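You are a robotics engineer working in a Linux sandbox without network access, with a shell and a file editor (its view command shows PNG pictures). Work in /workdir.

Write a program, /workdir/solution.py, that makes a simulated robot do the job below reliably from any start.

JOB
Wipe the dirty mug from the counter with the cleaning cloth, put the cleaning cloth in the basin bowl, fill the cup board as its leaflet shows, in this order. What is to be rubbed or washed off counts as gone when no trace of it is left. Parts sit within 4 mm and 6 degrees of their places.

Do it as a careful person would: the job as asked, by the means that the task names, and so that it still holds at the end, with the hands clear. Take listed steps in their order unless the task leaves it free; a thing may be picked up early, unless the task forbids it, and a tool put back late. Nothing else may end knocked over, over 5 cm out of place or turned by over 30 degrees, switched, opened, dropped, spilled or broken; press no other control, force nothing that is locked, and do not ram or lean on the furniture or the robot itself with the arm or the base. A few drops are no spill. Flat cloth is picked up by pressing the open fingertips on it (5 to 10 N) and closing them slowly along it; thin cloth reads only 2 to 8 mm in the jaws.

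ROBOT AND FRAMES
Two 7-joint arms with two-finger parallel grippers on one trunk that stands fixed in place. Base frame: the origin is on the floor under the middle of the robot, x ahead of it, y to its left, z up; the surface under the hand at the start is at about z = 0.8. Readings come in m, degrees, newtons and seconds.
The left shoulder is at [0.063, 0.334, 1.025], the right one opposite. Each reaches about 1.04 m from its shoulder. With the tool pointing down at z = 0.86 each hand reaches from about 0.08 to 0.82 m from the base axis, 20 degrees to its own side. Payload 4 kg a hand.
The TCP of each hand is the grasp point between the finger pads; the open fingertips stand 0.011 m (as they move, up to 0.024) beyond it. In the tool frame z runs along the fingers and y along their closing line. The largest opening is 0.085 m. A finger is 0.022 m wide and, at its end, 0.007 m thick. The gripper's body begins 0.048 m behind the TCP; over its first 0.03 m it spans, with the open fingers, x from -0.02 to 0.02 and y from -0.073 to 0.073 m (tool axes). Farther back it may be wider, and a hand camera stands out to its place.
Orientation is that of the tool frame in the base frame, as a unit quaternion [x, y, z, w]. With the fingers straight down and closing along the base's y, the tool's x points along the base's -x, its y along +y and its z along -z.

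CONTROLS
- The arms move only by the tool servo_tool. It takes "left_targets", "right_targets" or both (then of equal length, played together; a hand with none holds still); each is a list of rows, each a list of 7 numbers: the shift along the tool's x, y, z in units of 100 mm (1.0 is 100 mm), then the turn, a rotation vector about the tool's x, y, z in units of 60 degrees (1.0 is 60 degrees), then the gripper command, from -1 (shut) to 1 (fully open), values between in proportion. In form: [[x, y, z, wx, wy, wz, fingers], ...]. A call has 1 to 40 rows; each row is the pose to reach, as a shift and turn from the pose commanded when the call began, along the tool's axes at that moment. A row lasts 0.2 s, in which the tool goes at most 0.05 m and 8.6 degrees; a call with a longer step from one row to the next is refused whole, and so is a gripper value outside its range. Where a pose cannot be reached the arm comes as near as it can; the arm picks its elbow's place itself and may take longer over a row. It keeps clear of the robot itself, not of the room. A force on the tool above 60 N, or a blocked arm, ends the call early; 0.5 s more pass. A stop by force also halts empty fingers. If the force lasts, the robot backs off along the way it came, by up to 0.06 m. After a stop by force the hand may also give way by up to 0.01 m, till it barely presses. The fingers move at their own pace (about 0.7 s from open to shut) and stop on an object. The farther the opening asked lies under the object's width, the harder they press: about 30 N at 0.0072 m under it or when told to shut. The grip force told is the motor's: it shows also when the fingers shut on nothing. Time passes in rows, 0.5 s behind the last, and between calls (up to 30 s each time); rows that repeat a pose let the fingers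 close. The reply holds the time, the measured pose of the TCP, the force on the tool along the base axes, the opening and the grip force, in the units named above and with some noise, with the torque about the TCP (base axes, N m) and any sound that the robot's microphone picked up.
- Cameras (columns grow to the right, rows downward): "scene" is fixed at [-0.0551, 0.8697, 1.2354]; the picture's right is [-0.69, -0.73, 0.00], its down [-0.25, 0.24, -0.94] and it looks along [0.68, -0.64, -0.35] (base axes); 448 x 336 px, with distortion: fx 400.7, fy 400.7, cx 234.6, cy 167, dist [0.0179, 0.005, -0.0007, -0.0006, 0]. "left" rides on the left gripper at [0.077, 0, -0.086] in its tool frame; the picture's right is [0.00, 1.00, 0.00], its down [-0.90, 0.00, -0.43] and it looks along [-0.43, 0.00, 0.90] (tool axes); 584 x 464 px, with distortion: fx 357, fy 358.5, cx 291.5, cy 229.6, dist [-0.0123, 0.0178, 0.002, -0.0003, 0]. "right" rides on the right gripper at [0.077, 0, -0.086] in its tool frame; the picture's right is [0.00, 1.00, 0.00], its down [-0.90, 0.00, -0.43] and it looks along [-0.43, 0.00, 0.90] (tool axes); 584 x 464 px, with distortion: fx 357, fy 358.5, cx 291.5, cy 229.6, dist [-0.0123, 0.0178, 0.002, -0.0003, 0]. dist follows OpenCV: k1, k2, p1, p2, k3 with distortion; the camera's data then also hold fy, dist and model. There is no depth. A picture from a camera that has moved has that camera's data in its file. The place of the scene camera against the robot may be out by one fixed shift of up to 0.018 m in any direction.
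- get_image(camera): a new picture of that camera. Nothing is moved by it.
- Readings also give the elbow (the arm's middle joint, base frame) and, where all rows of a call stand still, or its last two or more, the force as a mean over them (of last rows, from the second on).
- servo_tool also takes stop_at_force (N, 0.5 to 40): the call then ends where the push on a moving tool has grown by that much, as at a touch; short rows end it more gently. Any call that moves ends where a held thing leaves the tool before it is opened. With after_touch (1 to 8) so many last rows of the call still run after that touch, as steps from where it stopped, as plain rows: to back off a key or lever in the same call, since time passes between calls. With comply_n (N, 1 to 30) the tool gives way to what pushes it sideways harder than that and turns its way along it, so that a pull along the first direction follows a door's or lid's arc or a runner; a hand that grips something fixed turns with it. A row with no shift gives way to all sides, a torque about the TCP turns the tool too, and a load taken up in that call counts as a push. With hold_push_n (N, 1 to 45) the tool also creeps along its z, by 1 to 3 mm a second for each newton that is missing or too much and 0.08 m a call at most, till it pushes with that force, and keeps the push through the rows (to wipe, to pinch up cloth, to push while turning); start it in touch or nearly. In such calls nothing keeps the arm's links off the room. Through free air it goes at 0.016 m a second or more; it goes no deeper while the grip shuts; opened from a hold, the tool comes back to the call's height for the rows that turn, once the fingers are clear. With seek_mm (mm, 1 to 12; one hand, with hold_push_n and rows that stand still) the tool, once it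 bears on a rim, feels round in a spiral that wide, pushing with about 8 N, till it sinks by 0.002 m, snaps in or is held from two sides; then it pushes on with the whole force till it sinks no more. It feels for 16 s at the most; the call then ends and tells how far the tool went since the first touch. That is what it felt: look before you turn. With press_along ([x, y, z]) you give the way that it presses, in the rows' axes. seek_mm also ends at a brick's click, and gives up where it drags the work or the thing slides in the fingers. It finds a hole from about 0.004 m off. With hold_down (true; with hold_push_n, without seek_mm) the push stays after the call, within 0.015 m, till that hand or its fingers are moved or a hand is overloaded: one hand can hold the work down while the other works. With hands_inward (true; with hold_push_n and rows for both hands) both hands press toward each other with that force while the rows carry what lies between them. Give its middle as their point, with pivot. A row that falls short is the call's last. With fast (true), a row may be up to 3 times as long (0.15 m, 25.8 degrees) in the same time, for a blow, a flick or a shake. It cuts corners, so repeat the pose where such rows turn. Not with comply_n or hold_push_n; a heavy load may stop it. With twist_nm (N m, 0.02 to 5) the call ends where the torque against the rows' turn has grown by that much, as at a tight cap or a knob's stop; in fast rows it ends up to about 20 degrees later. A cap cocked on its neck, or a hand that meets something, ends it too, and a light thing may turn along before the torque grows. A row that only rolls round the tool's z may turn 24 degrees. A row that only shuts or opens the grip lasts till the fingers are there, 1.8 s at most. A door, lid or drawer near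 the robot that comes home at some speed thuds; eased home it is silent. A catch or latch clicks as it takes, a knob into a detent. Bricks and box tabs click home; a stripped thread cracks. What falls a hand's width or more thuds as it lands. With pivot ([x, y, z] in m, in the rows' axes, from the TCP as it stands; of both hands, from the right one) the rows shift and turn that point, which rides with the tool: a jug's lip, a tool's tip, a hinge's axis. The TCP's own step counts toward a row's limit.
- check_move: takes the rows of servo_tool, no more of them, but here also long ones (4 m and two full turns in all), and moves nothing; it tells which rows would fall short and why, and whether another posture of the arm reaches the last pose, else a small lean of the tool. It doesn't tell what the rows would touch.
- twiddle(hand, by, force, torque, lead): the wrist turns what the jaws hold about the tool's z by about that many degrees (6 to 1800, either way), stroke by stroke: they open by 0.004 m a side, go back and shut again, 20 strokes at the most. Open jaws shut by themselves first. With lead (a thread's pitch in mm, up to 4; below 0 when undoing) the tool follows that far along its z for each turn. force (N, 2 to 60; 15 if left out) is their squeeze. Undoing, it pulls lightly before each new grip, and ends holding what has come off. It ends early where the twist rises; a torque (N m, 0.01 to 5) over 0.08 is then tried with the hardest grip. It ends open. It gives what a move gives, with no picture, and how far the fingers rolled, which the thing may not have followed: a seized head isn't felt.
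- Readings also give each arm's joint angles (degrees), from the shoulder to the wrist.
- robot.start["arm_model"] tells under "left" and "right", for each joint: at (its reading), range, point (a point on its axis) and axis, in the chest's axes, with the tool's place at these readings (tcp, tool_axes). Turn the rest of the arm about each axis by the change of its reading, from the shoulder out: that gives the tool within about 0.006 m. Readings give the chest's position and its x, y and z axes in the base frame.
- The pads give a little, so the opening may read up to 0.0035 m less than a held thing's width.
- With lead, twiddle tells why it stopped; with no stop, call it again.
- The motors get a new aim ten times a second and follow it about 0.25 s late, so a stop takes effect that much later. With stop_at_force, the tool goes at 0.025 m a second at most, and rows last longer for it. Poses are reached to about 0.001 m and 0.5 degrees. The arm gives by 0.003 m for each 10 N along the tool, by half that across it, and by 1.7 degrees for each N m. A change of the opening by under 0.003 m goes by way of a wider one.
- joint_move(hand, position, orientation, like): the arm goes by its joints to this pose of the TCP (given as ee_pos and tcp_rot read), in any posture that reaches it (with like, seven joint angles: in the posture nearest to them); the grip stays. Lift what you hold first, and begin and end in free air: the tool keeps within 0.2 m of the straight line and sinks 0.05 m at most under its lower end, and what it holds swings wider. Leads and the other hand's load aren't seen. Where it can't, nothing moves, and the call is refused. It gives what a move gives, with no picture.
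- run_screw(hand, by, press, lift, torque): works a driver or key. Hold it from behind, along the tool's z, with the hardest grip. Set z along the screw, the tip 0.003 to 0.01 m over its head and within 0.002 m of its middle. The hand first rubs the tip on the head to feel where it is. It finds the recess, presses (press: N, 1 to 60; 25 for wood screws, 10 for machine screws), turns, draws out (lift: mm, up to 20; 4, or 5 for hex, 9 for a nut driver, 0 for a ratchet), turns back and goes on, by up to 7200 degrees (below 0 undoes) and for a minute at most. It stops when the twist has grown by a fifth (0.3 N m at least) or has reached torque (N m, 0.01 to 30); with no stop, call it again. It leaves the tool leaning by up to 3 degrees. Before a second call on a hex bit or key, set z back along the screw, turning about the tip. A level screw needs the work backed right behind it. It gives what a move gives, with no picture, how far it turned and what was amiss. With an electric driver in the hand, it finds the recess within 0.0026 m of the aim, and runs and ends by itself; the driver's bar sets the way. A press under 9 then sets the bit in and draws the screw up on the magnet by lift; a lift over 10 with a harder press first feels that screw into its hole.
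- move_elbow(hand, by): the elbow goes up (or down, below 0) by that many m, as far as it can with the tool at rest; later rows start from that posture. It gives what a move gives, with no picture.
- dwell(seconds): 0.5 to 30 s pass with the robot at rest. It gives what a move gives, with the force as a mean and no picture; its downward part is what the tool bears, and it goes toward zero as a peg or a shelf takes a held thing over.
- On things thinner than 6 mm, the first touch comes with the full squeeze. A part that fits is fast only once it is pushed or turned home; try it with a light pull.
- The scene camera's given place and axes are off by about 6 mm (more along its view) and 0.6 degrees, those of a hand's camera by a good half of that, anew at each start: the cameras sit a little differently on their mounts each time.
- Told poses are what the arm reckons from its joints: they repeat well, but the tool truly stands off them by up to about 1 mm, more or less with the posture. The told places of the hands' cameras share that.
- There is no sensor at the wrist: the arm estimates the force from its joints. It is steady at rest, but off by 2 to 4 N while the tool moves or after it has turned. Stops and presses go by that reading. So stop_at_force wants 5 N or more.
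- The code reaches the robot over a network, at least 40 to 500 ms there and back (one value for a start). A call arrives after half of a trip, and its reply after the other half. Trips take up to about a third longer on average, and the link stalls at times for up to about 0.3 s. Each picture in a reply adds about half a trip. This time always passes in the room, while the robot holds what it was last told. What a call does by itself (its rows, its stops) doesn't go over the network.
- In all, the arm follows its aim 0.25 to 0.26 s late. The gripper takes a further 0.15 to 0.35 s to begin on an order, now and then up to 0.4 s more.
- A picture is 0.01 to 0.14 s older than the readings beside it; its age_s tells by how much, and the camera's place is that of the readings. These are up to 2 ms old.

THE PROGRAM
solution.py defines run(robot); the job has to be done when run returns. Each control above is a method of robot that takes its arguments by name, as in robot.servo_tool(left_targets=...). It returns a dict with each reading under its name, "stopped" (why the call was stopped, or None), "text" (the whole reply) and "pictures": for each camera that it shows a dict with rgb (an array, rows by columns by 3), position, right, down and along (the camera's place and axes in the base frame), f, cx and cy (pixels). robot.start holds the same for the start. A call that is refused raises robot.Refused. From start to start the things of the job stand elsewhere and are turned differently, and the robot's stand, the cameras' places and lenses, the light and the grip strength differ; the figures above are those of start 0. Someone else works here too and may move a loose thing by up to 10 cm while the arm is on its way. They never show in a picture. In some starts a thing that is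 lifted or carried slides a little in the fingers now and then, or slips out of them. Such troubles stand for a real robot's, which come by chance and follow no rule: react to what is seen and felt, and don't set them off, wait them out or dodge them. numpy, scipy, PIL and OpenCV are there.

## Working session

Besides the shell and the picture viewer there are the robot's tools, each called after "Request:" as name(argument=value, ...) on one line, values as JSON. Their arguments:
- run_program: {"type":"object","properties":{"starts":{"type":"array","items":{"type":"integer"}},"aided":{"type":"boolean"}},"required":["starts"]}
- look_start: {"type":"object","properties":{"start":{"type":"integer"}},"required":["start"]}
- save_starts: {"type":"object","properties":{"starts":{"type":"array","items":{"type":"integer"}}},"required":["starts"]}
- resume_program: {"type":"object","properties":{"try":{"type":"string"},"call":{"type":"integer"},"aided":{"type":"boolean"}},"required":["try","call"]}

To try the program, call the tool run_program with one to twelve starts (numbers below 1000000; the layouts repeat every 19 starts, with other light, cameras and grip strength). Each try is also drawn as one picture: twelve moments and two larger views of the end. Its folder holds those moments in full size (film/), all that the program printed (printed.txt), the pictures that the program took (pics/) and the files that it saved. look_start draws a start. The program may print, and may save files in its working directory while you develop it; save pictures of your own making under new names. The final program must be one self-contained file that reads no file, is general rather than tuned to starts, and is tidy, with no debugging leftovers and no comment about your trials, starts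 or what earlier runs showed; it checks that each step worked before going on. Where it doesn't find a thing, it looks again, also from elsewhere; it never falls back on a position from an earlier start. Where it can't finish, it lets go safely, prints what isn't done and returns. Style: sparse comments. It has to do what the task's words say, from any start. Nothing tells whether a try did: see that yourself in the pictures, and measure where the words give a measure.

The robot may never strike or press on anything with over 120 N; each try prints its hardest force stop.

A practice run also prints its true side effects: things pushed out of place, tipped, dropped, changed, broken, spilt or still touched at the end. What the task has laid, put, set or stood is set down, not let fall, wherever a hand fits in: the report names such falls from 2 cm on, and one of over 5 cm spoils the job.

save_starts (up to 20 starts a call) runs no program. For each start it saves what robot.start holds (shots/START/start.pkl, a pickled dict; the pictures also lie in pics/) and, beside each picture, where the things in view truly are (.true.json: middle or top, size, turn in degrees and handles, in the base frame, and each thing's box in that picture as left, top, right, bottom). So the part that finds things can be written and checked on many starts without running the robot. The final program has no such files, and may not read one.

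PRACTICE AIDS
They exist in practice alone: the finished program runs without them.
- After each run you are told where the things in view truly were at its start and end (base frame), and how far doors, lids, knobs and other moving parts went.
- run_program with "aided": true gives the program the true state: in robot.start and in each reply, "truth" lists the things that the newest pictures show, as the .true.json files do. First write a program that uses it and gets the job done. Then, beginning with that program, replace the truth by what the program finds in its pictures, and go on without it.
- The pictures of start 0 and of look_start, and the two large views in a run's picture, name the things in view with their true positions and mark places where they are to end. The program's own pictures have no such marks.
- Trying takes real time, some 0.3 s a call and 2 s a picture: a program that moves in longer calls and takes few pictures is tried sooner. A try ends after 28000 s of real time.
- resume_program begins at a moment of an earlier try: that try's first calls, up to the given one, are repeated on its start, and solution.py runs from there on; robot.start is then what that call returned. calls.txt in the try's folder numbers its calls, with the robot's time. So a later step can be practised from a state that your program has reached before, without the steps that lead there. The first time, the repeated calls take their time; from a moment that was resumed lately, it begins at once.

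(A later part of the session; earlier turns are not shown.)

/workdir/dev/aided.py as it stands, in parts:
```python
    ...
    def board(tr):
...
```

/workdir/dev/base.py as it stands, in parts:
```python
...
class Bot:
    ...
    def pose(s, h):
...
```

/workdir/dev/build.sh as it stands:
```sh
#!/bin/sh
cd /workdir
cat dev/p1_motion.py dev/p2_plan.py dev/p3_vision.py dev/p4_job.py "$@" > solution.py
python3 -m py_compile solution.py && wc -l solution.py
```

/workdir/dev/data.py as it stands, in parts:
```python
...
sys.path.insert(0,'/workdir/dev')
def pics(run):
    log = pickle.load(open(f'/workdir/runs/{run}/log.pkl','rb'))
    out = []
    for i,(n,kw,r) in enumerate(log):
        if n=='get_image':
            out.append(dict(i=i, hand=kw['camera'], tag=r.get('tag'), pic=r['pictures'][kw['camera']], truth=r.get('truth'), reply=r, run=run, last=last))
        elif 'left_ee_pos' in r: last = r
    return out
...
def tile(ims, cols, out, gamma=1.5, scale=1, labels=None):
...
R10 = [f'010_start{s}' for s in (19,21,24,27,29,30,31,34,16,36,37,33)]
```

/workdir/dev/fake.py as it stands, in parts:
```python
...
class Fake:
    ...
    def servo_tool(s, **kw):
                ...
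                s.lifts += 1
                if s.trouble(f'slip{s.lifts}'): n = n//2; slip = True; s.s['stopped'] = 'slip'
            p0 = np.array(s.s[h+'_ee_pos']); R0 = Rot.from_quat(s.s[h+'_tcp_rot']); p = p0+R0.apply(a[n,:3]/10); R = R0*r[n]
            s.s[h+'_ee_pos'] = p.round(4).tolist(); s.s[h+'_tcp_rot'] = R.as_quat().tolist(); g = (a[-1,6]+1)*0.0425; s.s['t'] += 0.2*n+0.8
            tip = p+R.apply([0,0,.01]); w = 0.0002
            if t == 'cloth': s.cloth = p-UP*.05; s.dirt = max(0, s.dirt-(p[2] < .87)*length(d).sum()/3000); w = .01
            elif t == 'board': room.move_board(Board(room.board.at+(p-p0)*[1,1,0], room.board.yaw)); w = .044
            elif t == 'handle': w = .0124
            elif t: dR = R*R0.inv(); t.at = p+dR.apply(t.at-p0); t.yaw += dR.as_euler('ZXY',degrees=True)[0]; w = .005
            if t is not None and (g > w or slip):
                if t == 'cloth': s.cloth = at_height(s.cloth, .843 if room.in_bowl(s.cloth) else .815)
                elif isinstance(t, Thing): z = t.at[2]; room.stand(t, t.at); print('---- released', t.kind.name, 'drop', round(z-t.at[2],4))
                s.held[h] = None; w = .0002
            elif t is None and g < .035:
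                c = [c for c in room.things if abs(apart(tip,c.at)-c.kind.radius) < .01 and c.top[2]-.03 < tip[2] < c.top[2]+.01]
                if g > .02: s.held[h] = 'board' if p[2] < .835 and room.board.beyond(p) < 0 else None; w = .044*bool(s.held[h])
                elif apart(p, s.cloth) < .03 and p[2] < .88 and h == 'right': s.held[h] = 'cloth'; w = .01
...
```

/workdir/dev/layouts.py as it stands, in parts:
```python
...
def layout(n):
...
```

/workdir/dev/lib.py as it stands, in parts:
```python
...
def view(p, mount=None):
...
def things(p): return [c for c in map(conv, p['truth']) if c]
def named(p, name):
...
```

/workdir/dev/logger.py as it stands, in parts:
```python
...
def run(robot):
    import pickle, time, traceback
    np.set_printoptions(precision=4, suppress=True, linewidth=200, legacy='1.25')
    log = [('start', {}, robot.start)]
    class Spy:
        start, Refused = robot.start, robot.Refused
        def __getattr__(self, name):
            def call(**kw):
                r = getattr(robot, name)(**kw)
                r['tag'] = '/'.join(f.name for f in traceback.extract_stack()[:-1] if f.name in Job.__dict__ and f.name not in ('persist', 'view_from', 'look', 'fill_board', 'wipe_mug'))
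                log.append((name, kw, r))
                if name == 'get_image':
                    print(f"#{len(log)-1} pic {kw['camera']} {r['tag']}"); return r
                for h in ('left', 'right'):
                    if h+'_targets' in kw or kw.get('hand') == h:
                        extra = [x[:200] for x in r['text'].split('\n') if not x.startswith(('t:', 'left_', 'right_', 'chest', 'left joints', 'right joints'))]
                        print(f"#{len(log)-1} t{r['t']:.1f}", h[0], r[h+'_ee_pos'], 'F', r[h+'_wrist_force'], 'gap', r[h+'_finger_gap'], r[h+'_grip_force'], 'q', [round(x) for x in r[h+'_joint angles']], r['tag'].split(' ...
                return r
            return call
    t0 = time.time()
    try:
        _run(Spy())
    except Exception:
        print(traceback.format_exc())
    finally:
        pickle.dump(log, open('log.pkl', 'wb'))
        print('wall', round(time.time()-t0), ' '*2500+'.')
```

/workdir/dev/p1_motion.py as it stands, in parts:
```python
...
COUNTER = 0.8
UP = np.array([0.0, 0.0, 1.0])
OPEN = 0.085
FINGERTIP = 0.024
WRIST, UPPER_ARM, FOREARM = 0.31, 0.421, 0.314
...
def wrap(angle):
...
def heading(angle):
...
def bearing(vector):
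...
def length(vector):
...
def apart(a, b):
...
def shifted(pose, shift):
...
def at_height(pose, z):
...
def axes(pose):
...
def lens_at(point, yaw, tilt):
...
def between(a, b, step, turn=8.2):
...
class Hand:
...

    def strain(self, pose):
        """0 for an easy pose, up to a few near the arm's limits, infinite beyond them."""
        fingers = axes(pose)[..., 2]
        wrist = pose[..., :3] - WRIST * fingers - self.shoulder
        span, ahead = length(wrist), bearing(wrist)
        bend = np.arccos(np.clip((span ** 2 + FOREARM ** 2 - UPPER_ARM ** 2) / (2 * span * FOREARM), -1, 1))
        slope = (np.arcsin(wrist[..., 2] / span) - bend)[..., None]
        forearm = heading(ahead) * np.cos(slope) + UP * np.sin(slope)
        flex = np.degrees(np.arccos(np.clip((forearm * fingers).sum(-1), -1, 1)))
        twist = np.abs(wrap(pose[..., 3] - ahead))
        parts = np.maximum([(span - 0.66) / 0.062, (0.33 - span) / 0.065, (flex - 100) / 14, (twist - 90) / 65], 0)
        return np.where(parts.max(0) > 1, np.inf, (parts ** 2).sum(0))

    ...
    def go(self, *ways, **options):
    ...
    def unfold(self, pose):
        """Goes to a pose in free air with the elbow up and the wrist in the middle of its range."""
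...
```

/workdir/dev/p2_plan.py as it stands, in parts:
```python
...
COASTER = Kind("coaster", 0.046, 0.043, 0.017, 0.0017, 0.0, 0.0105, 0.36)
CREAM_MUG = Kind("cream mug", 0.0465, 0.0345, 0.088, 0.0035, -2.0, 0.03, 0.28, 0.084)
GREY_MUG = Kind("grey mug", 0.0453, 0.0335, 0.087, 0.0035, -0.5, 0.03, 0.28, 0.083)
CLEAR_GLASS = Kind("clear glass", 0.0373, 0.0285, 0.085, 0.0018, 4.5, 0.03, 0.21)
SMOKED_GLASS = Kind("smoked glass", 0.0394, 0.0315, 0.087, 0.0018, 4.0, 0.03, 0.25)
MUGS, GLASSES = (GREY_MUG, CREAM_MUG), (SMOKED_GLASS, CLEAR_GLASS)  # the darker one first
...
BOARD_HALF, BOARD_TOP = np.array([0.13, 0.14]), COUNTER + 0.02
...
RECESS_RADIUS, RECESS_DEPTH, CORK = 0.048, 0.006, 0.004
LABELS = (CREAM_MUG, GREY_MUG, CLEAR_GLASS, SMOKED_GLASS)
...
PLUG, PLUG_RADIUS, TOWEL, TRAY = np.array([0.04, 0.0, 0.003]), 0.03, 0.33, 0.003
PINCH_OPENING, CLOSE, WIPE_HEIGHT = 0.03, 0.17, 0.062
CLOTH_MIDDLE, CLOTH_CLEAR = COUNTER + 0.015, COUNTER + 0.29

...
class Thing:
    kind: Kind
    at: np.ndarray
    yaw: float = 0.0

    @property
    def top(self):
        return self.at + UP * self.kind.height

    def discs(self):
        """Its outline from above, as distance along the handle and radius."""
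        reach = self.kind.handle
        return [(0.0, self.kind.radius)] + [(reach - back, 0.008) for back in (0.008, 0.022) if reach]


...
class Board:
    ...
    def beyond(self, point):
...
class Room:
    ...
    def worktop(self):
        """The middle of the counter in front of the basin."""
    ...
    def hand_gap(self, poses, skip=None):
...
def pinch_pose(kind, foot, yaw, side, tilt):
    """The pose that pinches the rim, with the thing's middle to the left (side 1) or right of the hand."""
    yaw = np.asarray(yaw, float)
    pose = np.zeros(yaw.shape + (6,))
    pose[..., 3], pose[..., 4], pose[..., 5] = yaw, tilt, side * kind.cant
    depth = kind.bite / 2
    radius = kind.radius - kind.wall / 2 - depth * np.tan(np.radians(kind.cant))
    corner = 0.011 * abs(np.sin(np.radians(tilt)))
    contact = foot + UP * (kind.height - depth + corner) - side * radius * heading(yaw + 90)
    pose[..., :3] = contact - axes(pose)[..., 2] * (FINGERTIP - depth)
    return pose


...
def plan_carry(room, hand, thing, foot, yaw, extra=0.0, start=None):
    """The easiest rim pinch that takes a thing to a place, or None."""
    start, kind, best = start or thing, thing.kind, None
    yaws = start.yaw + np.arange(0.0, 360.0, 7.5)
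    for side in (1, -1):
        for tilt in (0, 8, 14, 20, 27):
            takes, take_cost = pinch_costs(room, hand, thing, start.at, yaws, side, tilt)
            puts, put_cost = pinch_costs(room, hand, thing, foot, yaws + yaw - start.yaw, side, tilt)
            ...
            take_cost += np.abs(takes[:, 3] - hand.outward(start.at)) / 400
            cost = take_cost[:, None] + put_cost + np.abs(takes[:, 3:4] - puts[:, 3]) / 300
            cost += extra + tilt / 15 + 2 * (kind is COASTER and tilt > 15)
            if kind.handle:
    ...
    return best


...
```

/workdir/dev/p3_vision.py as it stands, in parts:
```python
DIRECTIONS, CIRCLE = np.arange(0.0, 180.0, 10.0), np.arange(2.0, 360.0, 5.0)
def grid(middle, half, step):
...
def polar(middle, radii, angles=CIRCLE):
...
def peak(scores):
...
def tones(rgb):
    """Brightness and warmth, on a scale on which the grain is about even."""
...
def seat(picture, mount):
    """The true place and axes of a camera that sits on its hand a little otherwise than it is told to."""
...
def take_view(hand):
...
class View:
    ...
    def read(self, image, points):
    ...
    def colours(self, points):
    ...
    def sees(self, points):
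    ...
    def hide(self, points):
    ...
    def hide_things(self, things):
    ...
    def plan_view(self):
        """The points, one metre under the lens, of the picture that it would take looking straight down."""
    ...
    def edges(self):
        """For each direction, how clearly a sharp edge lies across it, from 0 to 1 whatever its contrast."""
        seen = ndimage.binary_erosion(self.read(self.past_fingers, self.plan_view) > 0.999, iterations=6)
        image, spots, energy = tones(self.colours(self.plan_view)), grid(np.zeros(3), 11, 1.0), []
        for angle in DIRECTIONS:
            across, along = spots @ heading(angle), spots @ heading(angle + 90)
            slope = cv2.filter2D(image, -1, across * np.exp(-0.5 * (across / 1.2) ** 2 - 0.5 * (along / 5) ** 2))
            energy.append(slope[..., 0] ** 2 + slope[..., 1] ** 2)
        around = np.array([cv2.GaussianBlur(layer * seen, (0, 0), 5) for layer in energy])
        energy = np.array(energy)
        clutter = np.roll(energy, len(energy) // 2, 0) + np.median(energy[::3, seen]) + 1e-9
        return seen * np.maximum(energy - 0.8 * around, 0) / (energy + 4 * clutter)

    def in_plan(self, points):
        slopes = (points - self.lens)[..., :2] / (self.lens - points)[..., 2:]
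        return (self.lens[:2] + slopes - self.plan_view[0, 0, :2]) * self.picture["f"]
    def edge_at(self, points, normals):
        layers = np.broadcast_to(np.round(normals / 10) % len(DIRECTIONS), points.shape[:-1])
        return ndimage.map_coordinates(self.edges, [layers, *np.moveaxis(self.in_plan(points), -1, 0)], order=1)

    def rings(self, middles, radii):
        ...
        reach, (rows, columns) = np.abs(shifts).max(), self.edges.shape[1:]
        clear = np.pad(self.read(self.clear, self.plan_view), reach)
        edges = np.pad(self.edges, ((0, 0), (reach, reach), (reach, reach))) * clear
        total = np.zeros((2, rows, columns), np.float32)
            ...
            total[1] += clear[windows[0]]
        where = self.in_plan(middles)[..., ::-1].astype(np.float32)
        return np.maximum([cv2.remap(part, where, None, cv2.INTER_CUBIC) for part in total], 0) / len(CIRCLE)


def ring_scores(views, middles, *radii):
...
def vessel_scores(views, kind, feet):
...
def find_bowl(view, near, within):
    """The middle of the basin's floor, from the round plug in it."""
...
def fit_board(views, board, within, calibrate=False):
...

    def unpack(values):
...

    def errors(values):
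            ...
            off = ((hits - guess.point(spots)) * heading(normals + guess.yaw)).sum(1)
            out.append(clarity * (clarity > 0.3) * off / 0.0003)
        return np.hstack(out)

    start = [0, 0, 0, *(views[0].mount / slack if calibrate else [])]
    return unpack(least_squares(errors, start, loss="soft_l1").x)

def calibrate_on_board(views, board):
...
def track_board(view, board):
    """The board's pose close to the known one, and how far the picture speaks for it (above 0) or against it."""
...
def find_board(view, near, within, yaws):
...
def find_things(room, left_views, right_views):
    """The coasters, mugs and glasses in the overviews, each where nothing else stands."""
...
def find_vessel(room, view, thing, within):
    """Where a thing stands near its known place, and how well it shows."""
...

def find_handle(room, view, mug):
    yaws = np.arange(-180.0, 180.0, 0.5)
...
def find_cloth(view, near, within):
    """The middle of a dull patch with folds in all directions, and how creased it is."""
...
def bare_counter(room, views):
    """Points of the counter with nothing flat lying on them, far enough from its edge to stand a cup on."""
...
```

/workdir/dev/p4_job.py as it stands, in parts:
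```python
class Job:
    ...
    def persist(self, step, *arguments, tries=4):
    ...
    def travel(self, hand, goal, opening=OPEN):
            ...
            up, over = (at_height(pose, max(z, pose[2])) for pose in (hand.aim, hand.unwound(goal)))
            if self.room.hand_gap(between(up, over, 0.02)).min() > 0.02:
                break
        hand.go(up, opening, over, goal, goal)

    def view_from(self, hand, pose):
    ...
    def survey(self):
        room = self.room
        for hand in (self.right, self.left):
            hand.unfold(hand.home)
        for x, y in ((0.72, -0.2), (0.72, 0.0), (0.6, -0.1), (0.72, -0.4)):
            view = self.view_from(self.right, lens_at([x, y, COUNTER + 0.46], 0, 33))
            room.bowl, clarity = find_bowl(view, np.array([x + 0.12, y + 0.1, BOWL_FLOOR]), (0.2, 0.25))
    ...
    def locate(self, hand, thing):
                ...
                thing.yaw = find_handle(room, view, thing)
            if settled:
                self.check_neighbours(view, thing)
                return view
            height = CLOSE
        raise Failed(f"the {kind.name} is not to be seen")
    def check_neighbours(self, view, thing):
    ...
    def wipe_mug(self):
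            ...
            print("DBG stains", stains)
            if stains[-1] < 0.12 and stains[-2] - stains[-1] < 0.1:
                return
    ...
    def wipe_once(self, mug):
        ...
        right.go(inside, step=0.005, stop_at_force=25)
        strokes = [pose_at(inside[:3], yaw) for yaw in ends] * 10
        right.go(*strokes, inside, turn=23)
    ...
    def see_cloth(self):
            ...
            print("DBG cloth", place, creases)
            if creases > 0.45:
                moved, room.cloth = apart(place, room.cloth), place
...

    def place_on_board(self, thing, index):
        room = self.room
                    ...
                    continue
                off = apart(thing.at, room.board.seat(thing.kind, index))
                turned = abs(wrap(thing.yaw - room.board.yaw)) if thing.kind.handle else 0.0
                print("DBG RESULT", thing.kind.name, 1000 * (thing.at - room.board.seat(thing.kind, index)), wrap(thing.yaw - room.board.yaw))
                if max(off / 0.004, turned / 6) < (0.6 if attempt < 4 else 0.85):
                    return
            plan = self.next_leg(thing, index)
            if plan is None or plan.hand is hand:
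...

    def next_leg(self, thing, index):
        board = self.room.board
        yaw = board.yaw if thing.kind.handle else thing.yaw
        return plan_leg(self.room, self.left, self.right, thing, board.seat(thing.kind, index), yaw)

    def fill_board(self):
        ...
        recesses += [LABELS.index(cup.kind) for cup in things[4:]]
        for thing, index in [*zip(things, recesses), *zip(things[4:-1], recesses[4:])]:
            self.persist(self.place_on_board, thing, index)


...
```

```bash
cd /workdir && python3 - <<'E'
def edit(f, *pairs):
    s=open(f).read()
    for a,b in pairs:
        assert s.count(a)==1,(s.count(a),a)
        s=s.replace(a,b)
    open(f,'w').write(s)
open('/workdir/dev/ed.py','w').write('''def edit(f, *pairs):
    f='/workdir/dev/'+{1:'p1_motion',2:'p2_plan',3:'p3_vision',4:'p4_job'}.get(f,f)+'.py'; s=open(f).read()
    for a,b in pairs:
        assert s.count(a)==1,(s.count(a),a)
        s=s.replace(a,b)
    open(f,'w').write(s)
''')
exec(open('/workdir/dev/ed.py').read())
edit(3,
('''        image, spots, energy = tones(self.colours(self.plan_view)), grid(np.zeros(3), 11, 1.0), []
        for angle in DIRECTIONS:
            across, along = spots @ heading(angle), spots @ heading(angle + 90)
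            slope = cv2.filter2D(image, -1, across * np.exp(-0.5 * (across / 1.2) ** 2 - 0.5 * (along / 5) ** 2))
            energy.append(slope[..., 0] ** 2 + slope[..., 1] ** 2)
        around = np.array([cv2.GaussianBlur(layer * seen, (0, 0), 5) for layer in energy])
        energy = np.array(energy)
        clutter = np.roll(energy, len(energy) // 2, 0) + np.median(energy[::3, seen]) + 1e-9
        return seen * np.maximum(energy - 0.8 * around, 0) / (energy + 4 * clutter)
''','''        image, spots, energy = tones(self.colours(self.plan_view)), grid(np.zeros(3), 11, 1.0), []
        for angle in DIRECTIONS:
            across, along = spots @ heading(angle), spots @ heading(angle + 90)
            slope = cv2.filter2D(image, -1, across * np.exp(-0.5 * (across / 1.2) ** 2 - 0.5 * (along / 5) ** 2))
            energy.append(slope[..., 0] ** 2 + slope[..., 1] ** 2)
        grain = np.median([layer[seen][::7] for layer in energy[::3]]) + 1e-9
        edges = np.empty((len(energy), *seen.shape), np.uint8)
        for index, layer in enumerate(energy):
            sharp = np.maximum(layer - 0.8 * cv2.GaussianBlur(layer * seen, (0, 0), 5), 0) * seen
            edges[index] = 255 * sharp / (layer + 4 * (energy[index - len(energy) // 2] + grain))
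        return edges
'''),
("from 0 to 1 whatever its contrast","from 0 to 255 whatever its contrast"),
('''        return ndimage.map_coordinates(self.edges, [layers, *np.moveaxis(self.in_plan(points), -1, 0)], order=1)
''','''        where = [layers, *np.moveaxis(self.in_plan(points), -1, 0)]
        return ndimage.map_coordinates(self.edges, where, np.float32, order=1) / 255
'''),
('''        clear = np.pad(self.read(self.clear, self.plan_view), reach)
''','''        clear = np.pad(self.sees(self.plan_view), reach)
'''),
('''        where = self.in_plan(middles)[..., ::-1].astype(np.float32)
''','''        total[0] /= 255
        where = self.in_plan(middles)[..., ::-1].astype(np.float32)
'''),
('''            out.append(clarity * (clarity > 0.3) * off / 0.0003)
''','''            out.append(0.25 * clarity * (clarity > 0.3) * np.arcsinh(off / 0.0003))
'''),
('''    return unpack(least_squares(errors, start, loss="soft_l1").x)''','''    return unpack(least_squares(errors, start).x)'''),
('''def find_handle(room, view, mug):''','''def find_lean(view, cup, place):
    """How far a cup's rim, seen over this place, stands aside from its floor."""
    floors = grid(at_height(place, cup.at[2] + CORK), 0.03, 0.001)
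    scores = np.max([ring_scores([view], floors + UP * lift, cup.kind.floor) for lift in (0.0, 0.008)], axis=0)
    scores += 0.05 * (apart(floors, place) < 0.005)
    return (place - floors[peak(scores)]) * [1, 1, 0]


def find_handle(room, view, mug):'''),
)
E
python3 - <<'E'
exec(open('/workdir/dev/lib.py').read())
import re
for run in ['012_start0','012_start5','012_start9','012_start14','012_start11']:
    P = {p['i']: p for p in pics(run)}; out={}
    for line in open(f'/workdir/runs/{run}/printed.txt'):
        m = re.match(r'#(\d+) pic', line)
        if m: last = P[int(m[1])]
        m = re.match(r'DBG cal .*?\) \[(.*?)\]', line)
        if m: mount=np.array(m[1].split(),float)
        m = re.match(r'DBG locate (\D+) \[(.*?)\] (\S+) (\S+)', line)
        if m and m[1]!='coaster' and m[4]=='0.17':
            est = np.array(m[2].split(), float); T = [t for t in things(last) if t.kind.name == m[1]]
            v=view(last,mount if last['hand']=='left' else None); t=T[0]
            l=find_lean(v,Thing(t.kind,est),est)
            out.setdefault(m[1],[]).append(f"{t.tilt}:{np.degrees(length(l)/0.083):.0f}")
    print(run); [print('  ',k,' '.join(v)) for k,v in out.items()]
E
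```

```text
012_start0
   cream mug 0:0 0:0 14:12 16:15 15:14 14:13 14:13 13:13 13:12
   grey mug 0:0 0:0 0:0 0:0 0:1 0:0 0:1 0:0 0:0 0:0 13:12 13:12 0:0 0:0 0:0 6:6
   clear glass 0:0 0:1 0:0
   smoked glass 0:0 0:0 0:0
012_start5
   cream mug 0:0 0:0 12:12 12:14
   grey mug 0:0 0:0 0:0 0:1 0:1 0:1 14:13 13:11 13:11 13:11
   clear glass 0:0 0:1 0:1 0:1 0:1 0:1 0:2 0:2
   smoked glass 0:0 0:0 0:0
012_start9
   cream mug 0:0 0:0 0:1 12:11 12:11 12:11
   grey mug 0:1 0:0 0:1 0:0 0:1 0:0 0:1 0:1 0:1 0:1 6:6 0:0 0:0 0:0 0:0 0:0 0:0 0:0 0:0 0:0 0:0
   clear glass 0:0 0:1 0:1 0:1 0:1 0:0 0:2 0:1 0:1 0:0
   smoked glass 0:2 0:0 0:0
012_start14
   cream mug 0:0 0:0 20:18 12:11 13:11 12:10 13:12
   grey mug 0:1 0:0 0:0 0:0 0:0 0:0 0:1 6:6 15:13 0:1 13:11 13:11 12:11 0:0 5:5
   smoked glass 0:0 0:0 0:1 0:0 0:0 0:0 0:0 0:1 0:0 0:0
   clear glass 0:1 0:1 0:1 0:1 0:0
012_start11
   cream mug 0:0 0:0 17:13 15:13 15:12
   grey mug 0:0 0:0 0:1 0:1 0:1 0:1 0:1 0:0 14:12 12:11 14:13 13:12 13:12 12:11 12:10 11:10
   smoked glass 0:1 0:0 0:0
   clear glass 0:1 0:1 0:1 0:1 0:1 0:1 0:1 0:1 0:1 0:0 0:0 0:1 0:1
```

```bash
cd /workdir && python3 - <<'E'
exec(open('/workdir/dev/lib.py').read())
for run in ['012_start0','012_start5','012_start6','012_start9','012_start14','012_start11','012_start16']:
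    P=pics(run); C=[p for p in P if p['tag']=='survey/calibrate'][:4]
    b=named(C[0],'cup board'); B=Board(np.array([*b['centre'][:2],BOARD_TOP]),b['yaw'])
    for sel in (C[1:],C):
        bb,m=calibrate_on_board([view(p) for p in sel],Board(B.at+[0.003,-0.002,0],B.yaw+0.3))
        print(run,len(sel),((bb.at-B.at)[:2]*1000).round(1),round(bb.yaw-B.yaw,2),(m*1000).round(1),[round(track_board(view(p,m),bb)[1]) for p in sel])
for run in R10[:8]:
    P=pics(run); o=[]
    for p in P:
        b=named(p,'basin bowl')
        if b and p['tag'] in('basin','cloth'):
            bowl=np.array(b['top']); v=view(p); near=bowl+[0,-0.085,0.015]
            a=find_cloth(v,near,0.22); v.hide(polar(bowl+PLUG,[0.036])); c=find_cloth(v,near,0.15)
            o.append(f"{p['tag']} {a[1]:.2f} {(a[0]-bowl)[:2].round(2)} -> {c[1]:.2f} {(c[0]-bowl)[:2].round(2)}")
    print(run,o)
E
```

```text
012_start0 3 [0.7 1.3] -0.03 [ 2.4  0.6 -5.8 -2.   1.1  0.5] [97, 63, 77]
012_start0 4 [0.7 1.1] -0.21 [ 3.   0.8 -5.7 -2.6  2.9 -2.4] [74, 98, 62, 77]
012_start5 3 [0.2 0.3] 0.09 [ 1.2  2.9  6.2 -4.3  0.7  0.4] [98, 79, 104]
012_start5 4 [0.2 0.4] 0.16 [ 0.6  3.2  6.2 -5.3 -1.2  1.2] [111, 98, 79, 104]
012_start6 3 [ 0.2 -1.4] -0.01 [ 0.3  0.5  0.4  2.4 -1.4  0.2] [89, 77, 96]
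012_start6 4 [ 0.2 -1.3] -0.01 [ 0.2  0.   0.6  4.2 -1.4  0.5] [93, 89, 76, 96]
012_start9 3 [0.3 0.3] -0.41 [ 0.7  3.3 -8.4  3.1 -1.8  0.6] [87, 75, 91]
012_start9 4 [0.3 0.3] -0.35 [ 0.8  3.3 -8.3  3.2 -1.3  1.6] [100, 87, 75, 92]
012_start14 3 [-2.1 -0.4] 0.18 [ 0.6 -2.2 -1.2 -4.3  5.6  0.8] [102, 77, 98]
012_start14 4 [-2.1 -0.4] 0.19 [ 0.7 -1.9 -1.2 -5.5  5.8  0.8] [112, 102, 78, 98]
012_start11 3 [ 0.2 -0.4] 0.15 [-0.8  2.6  2.8 -3.9 -0.6  0.3] [105, 74, 99]
012_start11 4 [ 0.1 -0.3] 0.16 [-1.3  2.6  2.9 -4.  -2.   0.3] [104, 105, 74, 99]
012_start16 3 [ 0.1 -1.1] -0.04 [-0.9  1.6 -0.9 -1.6 -2.7  0.1] [103, 80, 102]
012_start16 4 [ 0.1 -1.1] -0.05 [-1.   1.4 -0.8 -1.  -3.1  0.2] [104, 103, 80, 102]
010_start19 ['basin 0.52 [-0.14 -0.21] -> 0.49 [-0.11 -0.2 ]', 'cloth 0.00 [ 0.   -0.08] -> 0.00 [ 0.   -0.08]', 'basin 0.26 [0.03 0.01] -> 0.04 [0.12 0.  ]']
010_start21 ['basin 0.41 [0.18 0.01] -> 0.36 [-0.12 -0.17]', 'cloth 0.00 [ 0.   -0.09] -> 0.00 [ 0.   -0.09]', 'basin 0.28 [0.03 0.01] -> 0.06 [0.12 0.01]']
010_start24 ['basin 0.56 [-0.14 -0.21] -> 0.47 [-0.11 -0.2 ]', 'cloth 0.00 [ 0.   -0.09] -> 0.00 [ 0.   -0.08]', 'basin 0.29 [0.03 0.01] -> 0.05 [0.12 0.  ]']
010_start27 ['basin 0.52 [-0.16 -0.2 ] -> 0.31 [-0.12 -0.2 ]', 'cloth 0.00 [-0.   -0.08] -> 0.00 [-0.   -0.08]', 'basin 0.28 [0.04 0.01] -> 0.03 [0.09 0.  ]']
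010_start29 ['basin 0.57 [-0.14 -0.21] -> 0.45 [-0.11 -0.2 ]', 'cloth 0.00 [ 0.   -0.09] -> 0.00 [ 0.   -0.08]', 'basin 0.26 [0.04 0.01] -> 0.08 [0.12 0.01]']
010_start30 ['basin 0.47 [-0.14 -0.21] -> 0.31 [-0.12 -0.2 ]', 'cloth 0.00 [ 0.   -0.08] -> 0.00 [ 0.   -0.08]', 'basin 0.26 [0.03 0.01] -> 0.06 [0.12 0.01]']
010_start31 ['basin 0.56 [-0.15 -0.22] -> 0.42 [-0.12 -0.21]', 'cloth 0.00 [ 0.   -0.08] -> 0.00 [ 0.   -0.08]', 'basin 0.27 [0.04 0.  ] -> 0.09 [0.1 0. ]']
010_start34 ['basin 0.55 [-0.14 -0.21] -> 0.44 [-0.12 -0.21]', 'cloth 0.00 [ 0.   -0.08] -> 0.00 [ 0.   -0.08]', 'basin 0.28 [0.04 0.  ] -> 0.04 [ 0.11 -0.  ]']
```

```bash
cd /workdir && python3 - <<'E'
exec(open('/workdir/dev/ed.py').read())
edit(1,
('''    def strain(self, pose):
        """0 for an easy pose, up to a few near the arm's limits, infinite beyond them."""
        fingers = axes(pose)[..., 2]
        wrist = pose[..., :3] - WRIST * fingers - self.shoulder
''','''    def wrist(self, pose):
        return pose[..., :3] - WRIST * axes(pose)[..., 2] - self.shoulder

    def within_reach(self, pose):
        span = length(self.wrist(pose))[..., None]
        return shifted(pose, self.wrist(pose) * [1, 1, 0] * (np.clip(span, 0.28, 0.71) / span - 1))

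    def strain(self, pose):
        """0 for an easy pose, up to a few near the arm's limits, infinite beyond them."""
        fingers, wrist = axes(pose)[..., 2], self.wrist(pose)
'''))
edit(2,
('0.0035, -2.0, 0.03','0.0035, 6.4, 0.03'),
('0.0035, -0.5, 0.03','0.0035, 6.0, 0.03'),
('0.0018, 4.5, 0.03','0.0018, 5.4, 0.03'),
('0.0018, 4.0, 0.03','0.0018, 4.5, 0.03'),
('COUNTER + 0.015, COUNTER + 0.29','COUNTER + 0.015, COUNTER + 0.32'),
('''    yaw: float = 0.0

    @property
    def top''','''    yaw: float = 0.0
    sunk: float = None  # the bearing of its low side, if it stands askew

    @property
    def top'''),
('''    depth = kind.bite / 2
    radius = kind.radius - kind.wall / 2 - depth * np.tan(np.radians(kind.cant))
    corner = 0.011 * abs(np.sin(np.radians(tilt)))
''','''    depth = kind.bite * 2 / 3
    radius = kind.radius - kind.wall / 2 - depth * np.tan(np.radians(kind.cant)) - PAD_HALF ** 2 / (4 * kind.radius)
    corner = PAD_HALF * abs(np.sin(np.radians(tilt)))
'''),
('(FINGERTIP - depth)','(FINGERTIP + depth - kind.bite)'),
('''            cost = take_cost[:, None] + put_cost''','''            if start.sunk is not None:
                take_cost += np.abs(wrap(yaws - side * 90 - start.sunk)) / 10
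            cost = take_cost[:, None] + put_cost'''),
)
edit(1,('FINGERTIP = 0.024','FINGERTIP, PAD_HALF = 0.024, 0.011'))
edit(4,
('''            if self.room.hand_gap(between(up, over, 0.02)).min() > 0.02:
                break
        hand.go(up, opening, over, goal, goal)
''','''            across = hand.within_reach(between(up, over, 0.02, 4.0))
            if self.room.hand_gap(across).min() > 0.02:
                break
        hand.go(up, opening, *across[1:-1:2], over, goal, goal)
'''),
('''            if settled:
                self.check_neighbours(view, thing)
''','''            if settled:
                thing.sunk = None if kind is COASTER else find_low_side(view, thing)
                self.check_neighbours(view, thing)
'''),
('''            if stains[-1] < 0.12 and stains[-2] - stains[-1] < 0.1:''','''            if stains[-1] < 0.25 and stains[-2] - stains[-1] < 0.1:'''),
('''for yaw in ends] * 10''','''for yaw in ends] * round(800 / np.ptp(ends))'''),
('if creases > 0.45:','if creases > 0.36:'),
('''        room = self.room
        for attempt in range(8):
            on_board = room.board.beyond(thing.at) < 0
            plan = None if on_board else self.next_leg(thing, index)
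''','''        room, allowance, nudged = self.room, np.zeros(3), False
        for attempt in range(8):
            on_board = room.board.beyond(thing.at) < 0
            plan = None if on_board else self.next_leg(thing, index, allowance)
'''),
('''                off = apart(thing.at, room.board.seat(thing.kind, index))
''','''                miss = (thing.at - room.board.seat(thing.kind, index)) * [1, 1, 0]
'''),
('''wrap(thing.yaw - room.board.yaw))
                if max(off / 0.004, turned / 6) < (0.6 if attempt < 4 else 0.85):
                    return
            plan = self.next_leg(thing, index)
''','''wrap(thing.yaw - room.board.yaw), thing.sunk)
                if thing.sunk is None and max(length(miss) / 0.004, turned / 6) < (share if attempt < 4 else 0.8):
                    return
                if nudged and thing.sunk is None and length(miss) < 0.006:
                    allowance -= 0.7 * miss
                nudged = True
            plan = self.next_leg(thing, index, allowance)
'''),
('def place_on_board(self, thing, index):','''def place_on_board(self, thing, index, share):
        """Carries and corrects a thing till it is seen to sit within this share of the tolerance."""'''),
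('def next_leg(self, thing, index):','def next_leg(self, thing, index, allowance):'),
('board.seat(thing.kind, index), yaw)','board.seat(thing.kind, index) + allowance, yaw)'),
('''        for thing, index in [*zip(things, recesses), *zip(things[4:-1], recesses[4:])]:
            self.persist(self.place_on_board, thing, index)
''','''        for thing, index in zip(things, recesses):
            self.persist(self.place_on_board, thing, index, 0.55)
        for cup in things[4:-1]:
            self.persist(self.place_on_board, cup, LABELS.index(cup.kind), 0.75)
'''),
)
edit(3,
('''def find_lean(view, cup, place):
    """How far a cup's rim, seen over this place, stands aside from its floor."""
    floors = grid(at_height(place, cup.at[2] + CORK), 0.03, 0.001)
    scores = np.max([ring_scores([view], floors + UP * lift, cup.kind.floor) for lift in (0.0, 0.008)], axis=0)
    scores += 0.05 * (apart(floors, place) < 0.005)
    return (place - floors[peak(scores)]) * [1, 1, 0]
''','''def find_low_side(view, cup):
    """The way in which a cup's rim stands aside from its floor, or None if it stands upright."""
    floors = grid(cup.at + UP * CORK, 0.03, 0.001)
    scores = np.max([ring_scores([view], floors + UP * lift, cup.kind.floor) for lift in (0.0, 0.008)], axis=0)
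    floor = floors[peak(scores + 0.05 * (apart(floors, cup.at) < 0.005))]
    return bearing(cup.at - floor) if apart(cup.at, floor) > 0.0055 else None
'''))
edit('logger',
("log = [('start', {}, robot.start)]","log = [0]; out = open('log.pkl', 'wb'); pickle.dump(('start', {}, robot.start), out)"),
("log.append((name, kw, r))","log.append(0); pickle.dump((name, kw, r), out); out.flush()"),
("        pickle.dump(log, open('log.pkl', 'wb'))\n","        import resource; print('peak MB', resource.getrusage(resource.RUSAGE_SELF).ru_maxrss//1024, 'cpu', round(time.process_time()))\n"))
edit('data',
("""def pics(run):
    log = pickle.load(open(f'/workdir/runs/{run}/log.pkl','rb'))
""","""def load(run):
    f = open(run if run[0] == '/' else f'/workdir/runs/{run}/log.pkl','rb'); log = []
    while f.peek(1): log.append(pickle.load(f))
    return log[0] if isinstance(log[0], list) else log
def pics(run):
    log = load(run)
"""))
edit('fake',("t.yaw += dR.as_euler('ZXY',degrees=True)[0]; w = .005","t.yaw += dR.as_euler('ZXY',degrees=True)[0]; w = .0051"))
E
dev/build.sh dev/logger.py && (python3 dev/fake.py 0 > /tmp/fake0.txt & python3 dev/fake.py 6 > /tmp/fake6.txt; wait); cat /tmp/fake0.txt /tmp/fake6.txt | grep -E "^(DBG carry|Trouble|Giving|END|peak|Trace|  File|DBG stains)" | cut -c1-200
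```

```text
1248 solution.py
Trouble: the cream mug is not to be seen
Trouble: the cream mug is not to be seen
Trouble: the cream mug is not to be seen
DBG carry grey mug right 4.464499791902906 [  0.4114  -0.1882   0.8809 -43.5      0.       6.    ] [  0.3289  -0.0901   0.8809 135.       0.       6.    ] 0.04800000000000004
DBG stains [1.0, 0.42644158]
DBG stains [1.0, 0.42644158, -0.17309213]
DBG stains [1.0, 0.42644158, -0.17309213, -0.16187301]
DBG carry coaster left 0.008517904318018545 [ 0.3735  0.499   0.8335 22.5     0.     -0.    ] [ 0.6751  0.5189  0.8445 22.5     0.     -0.    ] 0.04500000000000004
DBG carry coaster left 0.07752335409369131 [ 0.3663  0.3826  0.8335 30.      0.     -0.    ] [ 0.6695  0.3818  0.8445 30.      0.     -0.    ] 0.04500000000000004
DBG carry coaster left 0.007067278750358119 [  0.3981   0.2732   0.8335 -15.       0.      -0.    ] [  0.5696   0.5218   0.8445 -15.       0.      -0.    ] 0.04500000000000004
DBG carry coaster left 0.00844647695590103 [  0.4124   0.1512   0.8335 -37.5      0.      -0.    ] [  0.5833   0.3789   0.8445 -37.5      0.      -0.    ] 0.04500000000000004
DBG carry grey mug left 0.6648184868897116 [  0.3403  -0.1171   0.8809 -89.5      0.      -6.    ] [ 0.6494  0.3423  0.8989 89.713   0.     -6.    ] 0.04800000000000004
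Trouble: the cream mug is not to be seen
Trouble: the cream mug is not to be seen
Trouble: the cream mug is not to be seen
Trouble: the cream mug is not to be seen
Giving up, as the cream mug is not to be seen. Not done: fill the cup board; take the hands clear.
peak MB 436 cpu 98
END time 740 dirt 0 cloth True board 0.007 off [1.6, 0.2, 412.2, 1.5, 0.4, 674.8, 0.8, 686.1] left over ['']
DBG carry grey mug right 6.693737036841662 [ 0.4223 -0.3133  0.8809 -3.5     0.     -6.    ] [ 0.4582  0.0309  0.8809 75.      0.     -6.    ] 0.04800000000000004
DBG stains [1.0, 0.3808142]
DBG stains [1.0, 0.3808142, -0.17485307]
DBG stains [1.0, 0.3808142, -0.17485307, -0.16309856]
DBG carry coaster left 1.0349169653340504 [  0.39     0.3925   0.8348 -22.5      8.      -0.    ] [ 0.7587  0.2796  0.8458 30.      8.     -0.    ] 0.04500000000000004
DBG carry coaster left 0.1460940233116337 [  0.3531   0.204    0.8335 -60.       0.       0.    ] [  0.7112   0.3513   0.8445 -60.       0.       0.    ] 0.04500000000000004
DBG carry coaster left 0.10279549592676568 [  0.3515   0.1004   0.8335 -75.       0.       0.    ] [  0.61     0.1972   0.8445 -75.       0.       0.    ] 0.04500000000000004
DBG carry coaster left 0.0930933208361132 [  0.3524  -0.0078   0.8335 -82.5      0.       0.    ] [  0.5747   0.3325   0.8445 -82.5      0.       0.    ] 0.04500000000000004
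DBG carry grey mug left 1.1524022665619895 [   0.5405    0.0043    0.8809 -112.5       0.       -6.    ] [ 0.7408  0.2483  0.8989 82.2554  0.     -6.    ] 0.04800000000000004
DBG carry grey mug left 0.8434016005720271 [ 0.7395  0.2483  0.8989 82.5     0.     -6.    ] [ 0.7418  0.2486  0.8989 82.2266  0.     -6.    ] 0.030000000000000027
DBG carry cream mug left 0.36569939983993444 [  0.4946  -0.1077   0.8819 -40.       0.      -6.4   ] [ 0.7119  0.3953  0.8999 59.7171  0.     -6.4   ] 0.04800000000000004
DBG carry smoked glass right 2.003980936760374 [ 0.5736 -0.4464  0.881  -7.5     0.      4.5   ] [ 0.4641 -0.1219  0.881  -7.5     0.      4.5   ] 0.04800000000000004
DBG carry smoked glass left 0.002768610569442232 [  0.4427  -0.1138   0.881  -45.       0.       4.5   ] [  0.6263   0.1823   0.899  -45.       0.       4.5   ] 0.04800000000000004
DBG carry clear glass right 2.0090162188123 [  0.4406  -0.5098   0.8789 -22.5      0.       5.4   ] [  0.4556  -0.1174   0.8789 -22.5      0.       5.4   ] 0.04800000000000004
DBG carry clear glass left 0.002870006170356199 [  0.4438  -0.1123   0.8789 -45.       0.       5.4   ] [  0.594    0.3137   0.8969 -45.       0.       5.4   ] 0.04800000000000004
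peak MB 431 cpu 75
END time 610 dirt 0 cloth True board 0.027 off [0.4, 0.9, 0.9, 0.4, 1.4, 0.8, 0.5, 0.4] left over ['']
```

```bash
cd /workdir && grep -v "^#" /tmp/fake0.txt | grep -v neighbour | head -14 | cut -c1-460; python3 - <<'E'
exec(open('/workdir/dev/layouts.py').read())
import tracemalloc, resource
print('base',resource.getrusage(resource.RUSAGE_SELF).ru_maxrss//1024)
P=pics('012_start16'); tracemalloc.start()
def pk(n): print(n,[x>>20 for x in tracemalloc.get_traced_memory()]); tracemalloc.reset_peak()
room,_,_=layout(16)
v=view(P[0]); print(v.plan_view.shape); pk('plan'); v.edges; pk('edges'); find_bowl(v,room.bowl,(0.2,0.25)); pk('bowl')
v=view(P[6]); find_board(v, at_height(v.lens, BOARD_TOP), 0.18, np.arange(0.0, 360.0, 1.5)); pk('board')
RV=[view(p) for p in P[2:6]]; LV=[view(p) for p in P[10:13]]; print([v.plan_view.shape for v in RV+LV])
room.things=find_things(room,LV,RV); pk('things')
bare_counter(room,LV+RV); pk('bare')
del RV,LV
for p in P[13:17]:
    v=view(p); print(v.plan_view.shape); find_vessel(room,v,room.things[4],0.12); pk('vessel')
E
```

```text
===== 0
DBG bowl [0.847 0.005 0.828] 0.69353306
DBG board Board(at=array([0.6127, 0.4069, 0.82  ]), yaw=-90.0842930781384) 98.36406209900976
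DBG cal Board(at=array([0.6129, 0.4038, 0.82  ]), yaw=-90.29573350668902) [ 0.0023 -0.0017  0.0039  0.0034 -0.0026  0.0001] [(Board(at=array([0.6129, 0.4038, 0.82  ]), yaw=-90.2998620332054), 130.3964713782072), (Board(at=array([0.6128, 0.4038, 0.82  ]), yaw=-90.29756787148325), 92.2945296004601), (Board(at=array([0.6129, 0.4038, 0.82  ]), yaw=-90.28163056937201), 116.66508813969793)]
DBG bowl [ 0.844 -0.     0.828] 0.6837414
DBG things [('coaster', array([0.386, 0.116, 0.8  ])), ('coaster', array([0.39 , 0.344, 0.8  ])), ('coaster', array([0.387, 0.23 , 0.8  ])), ('coaster', array([0.391, 0.458, 0.8  ])), ('grey mug', array([ 0.441, -0.157,  0.8  ])), ('cream mug', array([ 0.529, -0.339,  0.8  ])), ('smoked glass', array([ 0.434, -0.045,  0.8  ])), ('clear glass', array([ 0.405, -0.312,  0.8  ]))] [ 0.7373 -0.3757  0.815 ]
DBG locate grey mug [ 0.4409 -0.1599  0.8   ] 0.7094901 0.17
DBG 0.6521092
DBG locate cream mug [ 0.528  -0.3397  0.8   ] 0.27802894 0.17
DBG locate cream mug [ 0.5316 -0.3382  0.8   ] 0.31527355 0.3
DBG locate cream mug [ 0.527  -0.3401  0.8   ] 0.27846435 0.17
DBG locate cream mug [ 0.5325 -0.3439  0.8   ] 0.31300583 0.3
DBG locate cream mug [ 0.5303 -0.3394  0.8   ] 0.27891517 0.17
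DBG locate cream mug [ 0.5292 -0.339   0.8   ] 0.3095226 0.3
base 92
(491, 641, 3)
plan [14, 21]
edges [19, 51]
bowl [19, 50]
board [18, 103]
[(481, 621, 3), (491, 621, 3), (481, 621, 3), (491, 621, 3), (481, 621, 3), (481, 621, 3), (481, 621, 3)]
things [192, 285]
bare [192, 199]
(631, 731, 3)
vessel [79, 192]
(641, 681, 3)
vessel [78, 126]
(681, 611, 3)
vessel [77, 123]
(671, 631, 3)
vessel [77, 124]
```

```bash
cd /workdir && cat > /tmp/t.py <<'E'
import sys; sys.argv=['x']
exec(open('/workdir/dev/fake.py').read())
f=Fake(0,[]); room=f.room; R=Hand(f,'right'); V=[]
for y in (-0.5,-0.34,-0.18,-0.02):
    R.unfold(lens_at(room.worktop+[0,y,0.4],0,18)); V.append(take_view(R))
for t in room.cups:
    feet=grid(t.at,0.01,0.001)
    print(t.kind.name,[ (round(float(vessel_scores([v],t.kind,feet).max()),2)) for v in V], 'all',[round(float(vessel_scores(V,k,feet).max()),2) for k in LABELS])
tile([v.rgb for v in V],2,'/tmp/a.png',scale=0.7)
E
python3 /tmp/t.py
```

```text
grey mug [0.1, 0.42, 0.56, 0.45] all [0.5, 0.51, 0.23, 0.25]
cream mug [0.0, 0.05, 0.34, 0.52] all [0.41, 0.32, 0.21, 0.21]
clear glass [0.47, 0.53, 0.44, 0.17] all [0.22, 0.25, 0.52, 0.52]
smoked glass [0.46, 0.59, 0.45, 0.17] all [0.28, 0.4, 0.26, 0.51]
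```

```bash
cd /workdir && cat > /tmp/t.py <<'E'
exec(open('/workdir/dev/layouts.py').read())
import time
runs=sys.argv[1:]
for run in runs:
    P=pics(run); n=int(run.split('start')[1])%19; room,_,_=layout(n)
    R=[p for p in P if p['hand']=='right' and p['tag']=='survey' and abs(p['pic']['position'][0]-room.worktop[0])<0.08][:4]
    V=[view(p) for p in R]; T={t.kind:t for p in R for t in things(p) if t.kind is not COASTER}
    for v in V: v.hide_things([t for t in room.things if t.kind is COASTER])
    feet=grid(room.worktop+[0,-0.25,0],(0.26,0.5),0.001)
    S={k:np.array([vessel_scores(V,k,feet+UP*l) for l in (0,-0.008,0.008)]) for k in LABELS}
    for name,sel in (('A',lambda s:s[0]),('B',lambda s:s.max(0))):
        M=np.max([sel(S[k]) for k in MUGS],0); G=np.max([sel(S[k]) for k in GLASSES],0); far=np.ones(M.shape,bool); o=''
        for k in LABELS:
            near=apart(feet,T[k].at)<0.072; far&=~near
            o+=f" {k.name[:5]} {M[near].max():.2f}/{G[near].max():.2f}"
        print(run[4:].ljust(8),name,len(V),o,f"clutter {M[far].max():.2f}/{G[far].max():.2f}")
E
(python3 /tmp/t.py 012_start{0,5,6,9,11,14,16} > /tmp/o1 & python3 /tmp/t.py 010_start{19,21,24,27,29,30,31,34} > /tmp/o2; wait); cat /tmp/o1 /tmp/o2
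```

```text
start0   A 4  cream 0.47/0.24 grey  0.56/0.25 clear 0.19/0.40 smoke 0.27/0.50 clutter 0.23/0.25
start0   B 4  cream 0.47/0.26 grey  0.56/0.26 clear 0.19/0.40 smoke 0.40/0.50 clutter 0.23/0.25
start5   A 4  cream 0.56/0.25 grey  0.48/0.27 clear 0.18/0.34 smoke 0.31/0.43 clutter 0.26/0.27
start5   B 4  cream 0.56/0.26 grey  0.48/0.27 clear 0.18/0.34 smoke 0.33/0.43 clutter 0.27/0.27
start6   A 4  cream 0.46/0.26 grey  0.42/0.23 clear 0.16/0.29 smoke 0.36/0.39 clutter 0.30/0.31
start6   B 4  cream 0.46/0.26 grey  0.42/0.24 clear 0.17/0.32 smoke 0.36/0.49 clutter 0.30/0.31
start9   A 4  cream 0.50/0.25 grey  0.48/0.29 clear 0.19/0.30 smoke 0.32/0.46 clutter 0.21/0.22
start9   B 4  cream 0.50/0.27 grey  0.48/0.29 clear 0.20/0.33 smoke 0.32/0.46 clutter 0.22/0.22
start11  A 4  cream 0.51/0.30 grey  0.50/0.24 clear 0.22/0.31 smoke 0.35/0.44 clutter 0.20/0.22
start11  B 4  cream 0.51/0.30 grey  0.50/0.26 clear 0.22/0.33 smoke 0.35/0.46 clutter 0.21/0.24
start14  A 4  cream 0.40/0.24 grey  0.44/0.27 clear 0.21/0.27 smoke 0.33/0.30 clutter 0.20/0.20
start14  B 4  cream 0.41/0.24 grey  0.48/0.29 clear 0.23/0.34 smoke 0.33/0.44 clutter 0.21/0.22
start16  A 4  cream 0.55/0.27 grey  0.48/0.25 clear 0.16/0.36 smoke 0.28/0.46 clutter 0.26/0.24
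start16  B 4  cream 0.55/0.27 grey  0.48/0.29 clear 0.17/0.36 smoke 0.37/0.46 clutter 0.26/0.26
start19  A 4  cream 0.48/0.25 grey  0.49/0.25 clear 0.20/0.42 smoke 0.26/0.45 clutter 0.22/0.24
start19  B 4  cream 0.48/0.26 grey  0.51/0.26 clear 0.21/0.42 smoke 0.34/0.45 clutter 0.22/0.25
start21  A 4  cream 0.45/0.23 grey  0.44/0.30 clear 0.21/0.34 smoke 0.31/0.41 clutter 0.28/0.33
start21  B 4  cream 0.45/0.25 grey  0.44/0.30 clear 0.21/0.35 smoke 0.35/0.44 clutter 0.30/0.33
start24  A 4  cream 0.41/0.25 grey  0.34/0.29 clear 0.18/0.24 smoke 0.22/0.38 clutter 0.26/0.28
start24  B 4  cream 0.56/0.30 grey  0.52/0.29 clear 0.18/0.31 smoke 0.30/0.47 clutter 0.26/0.30
start27  A 4  cream 0.49/0.28 grey  0.47/0.28 clear 0.18/0.35 smoke 0.23/0.46 clutter 0.23/0.22
start27  B 4  cream 0.49/0.28 grey  0.47/0.28 clear 0.19/0.35 smoke 0.30/0.46 clutter 0.23/0.22
start29  A 4  cream 0.36/0.27 grey  0.40/0.30 clear 0.21/0.42 smoke 0.29/0.40 clutter 0.25/0.22
start29  B 4  cream 0.37/0.27 grey  0.40/0.30 clear 0.21/0.42 smoke 0.32/0.40 clutter 0.25/0.24
start30  A 4  cream 0.45/0.27 grey  0.51/0.24 clear 0.23/0.32 smoke 0.30/0.40 clutter 0.21/0.22
start30  B 4  cream 0.45/0.27 grey  0.51/0.25 clear 0.23/0.37 smoke 0.30/0.43 clutter 0.21/0.23
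start31  A 4  cream 0.43/0.25 grey  0.33/0.28 clear 0.16/0.28 smoke 0.23/0.34 clutter 0.24/0.21
start31  B 4  cream 0.50/0.28 grey  0.42/0.28 clear 0.17/0.36 smoke 0.26/0.41 clutter 0.25/0.23
start34  A 4  cream 0.48/0.26 grey  0.49/0.26 clear 0.21/0.31 smoke 0.27/0.40 clutter 0.26/0.28
start34  B 4  cream 0.48/0.26 grey  0.49/0.27 clear 0.21/0.34 smoke 0.31/0.44 clutter 0.27/0.28
```

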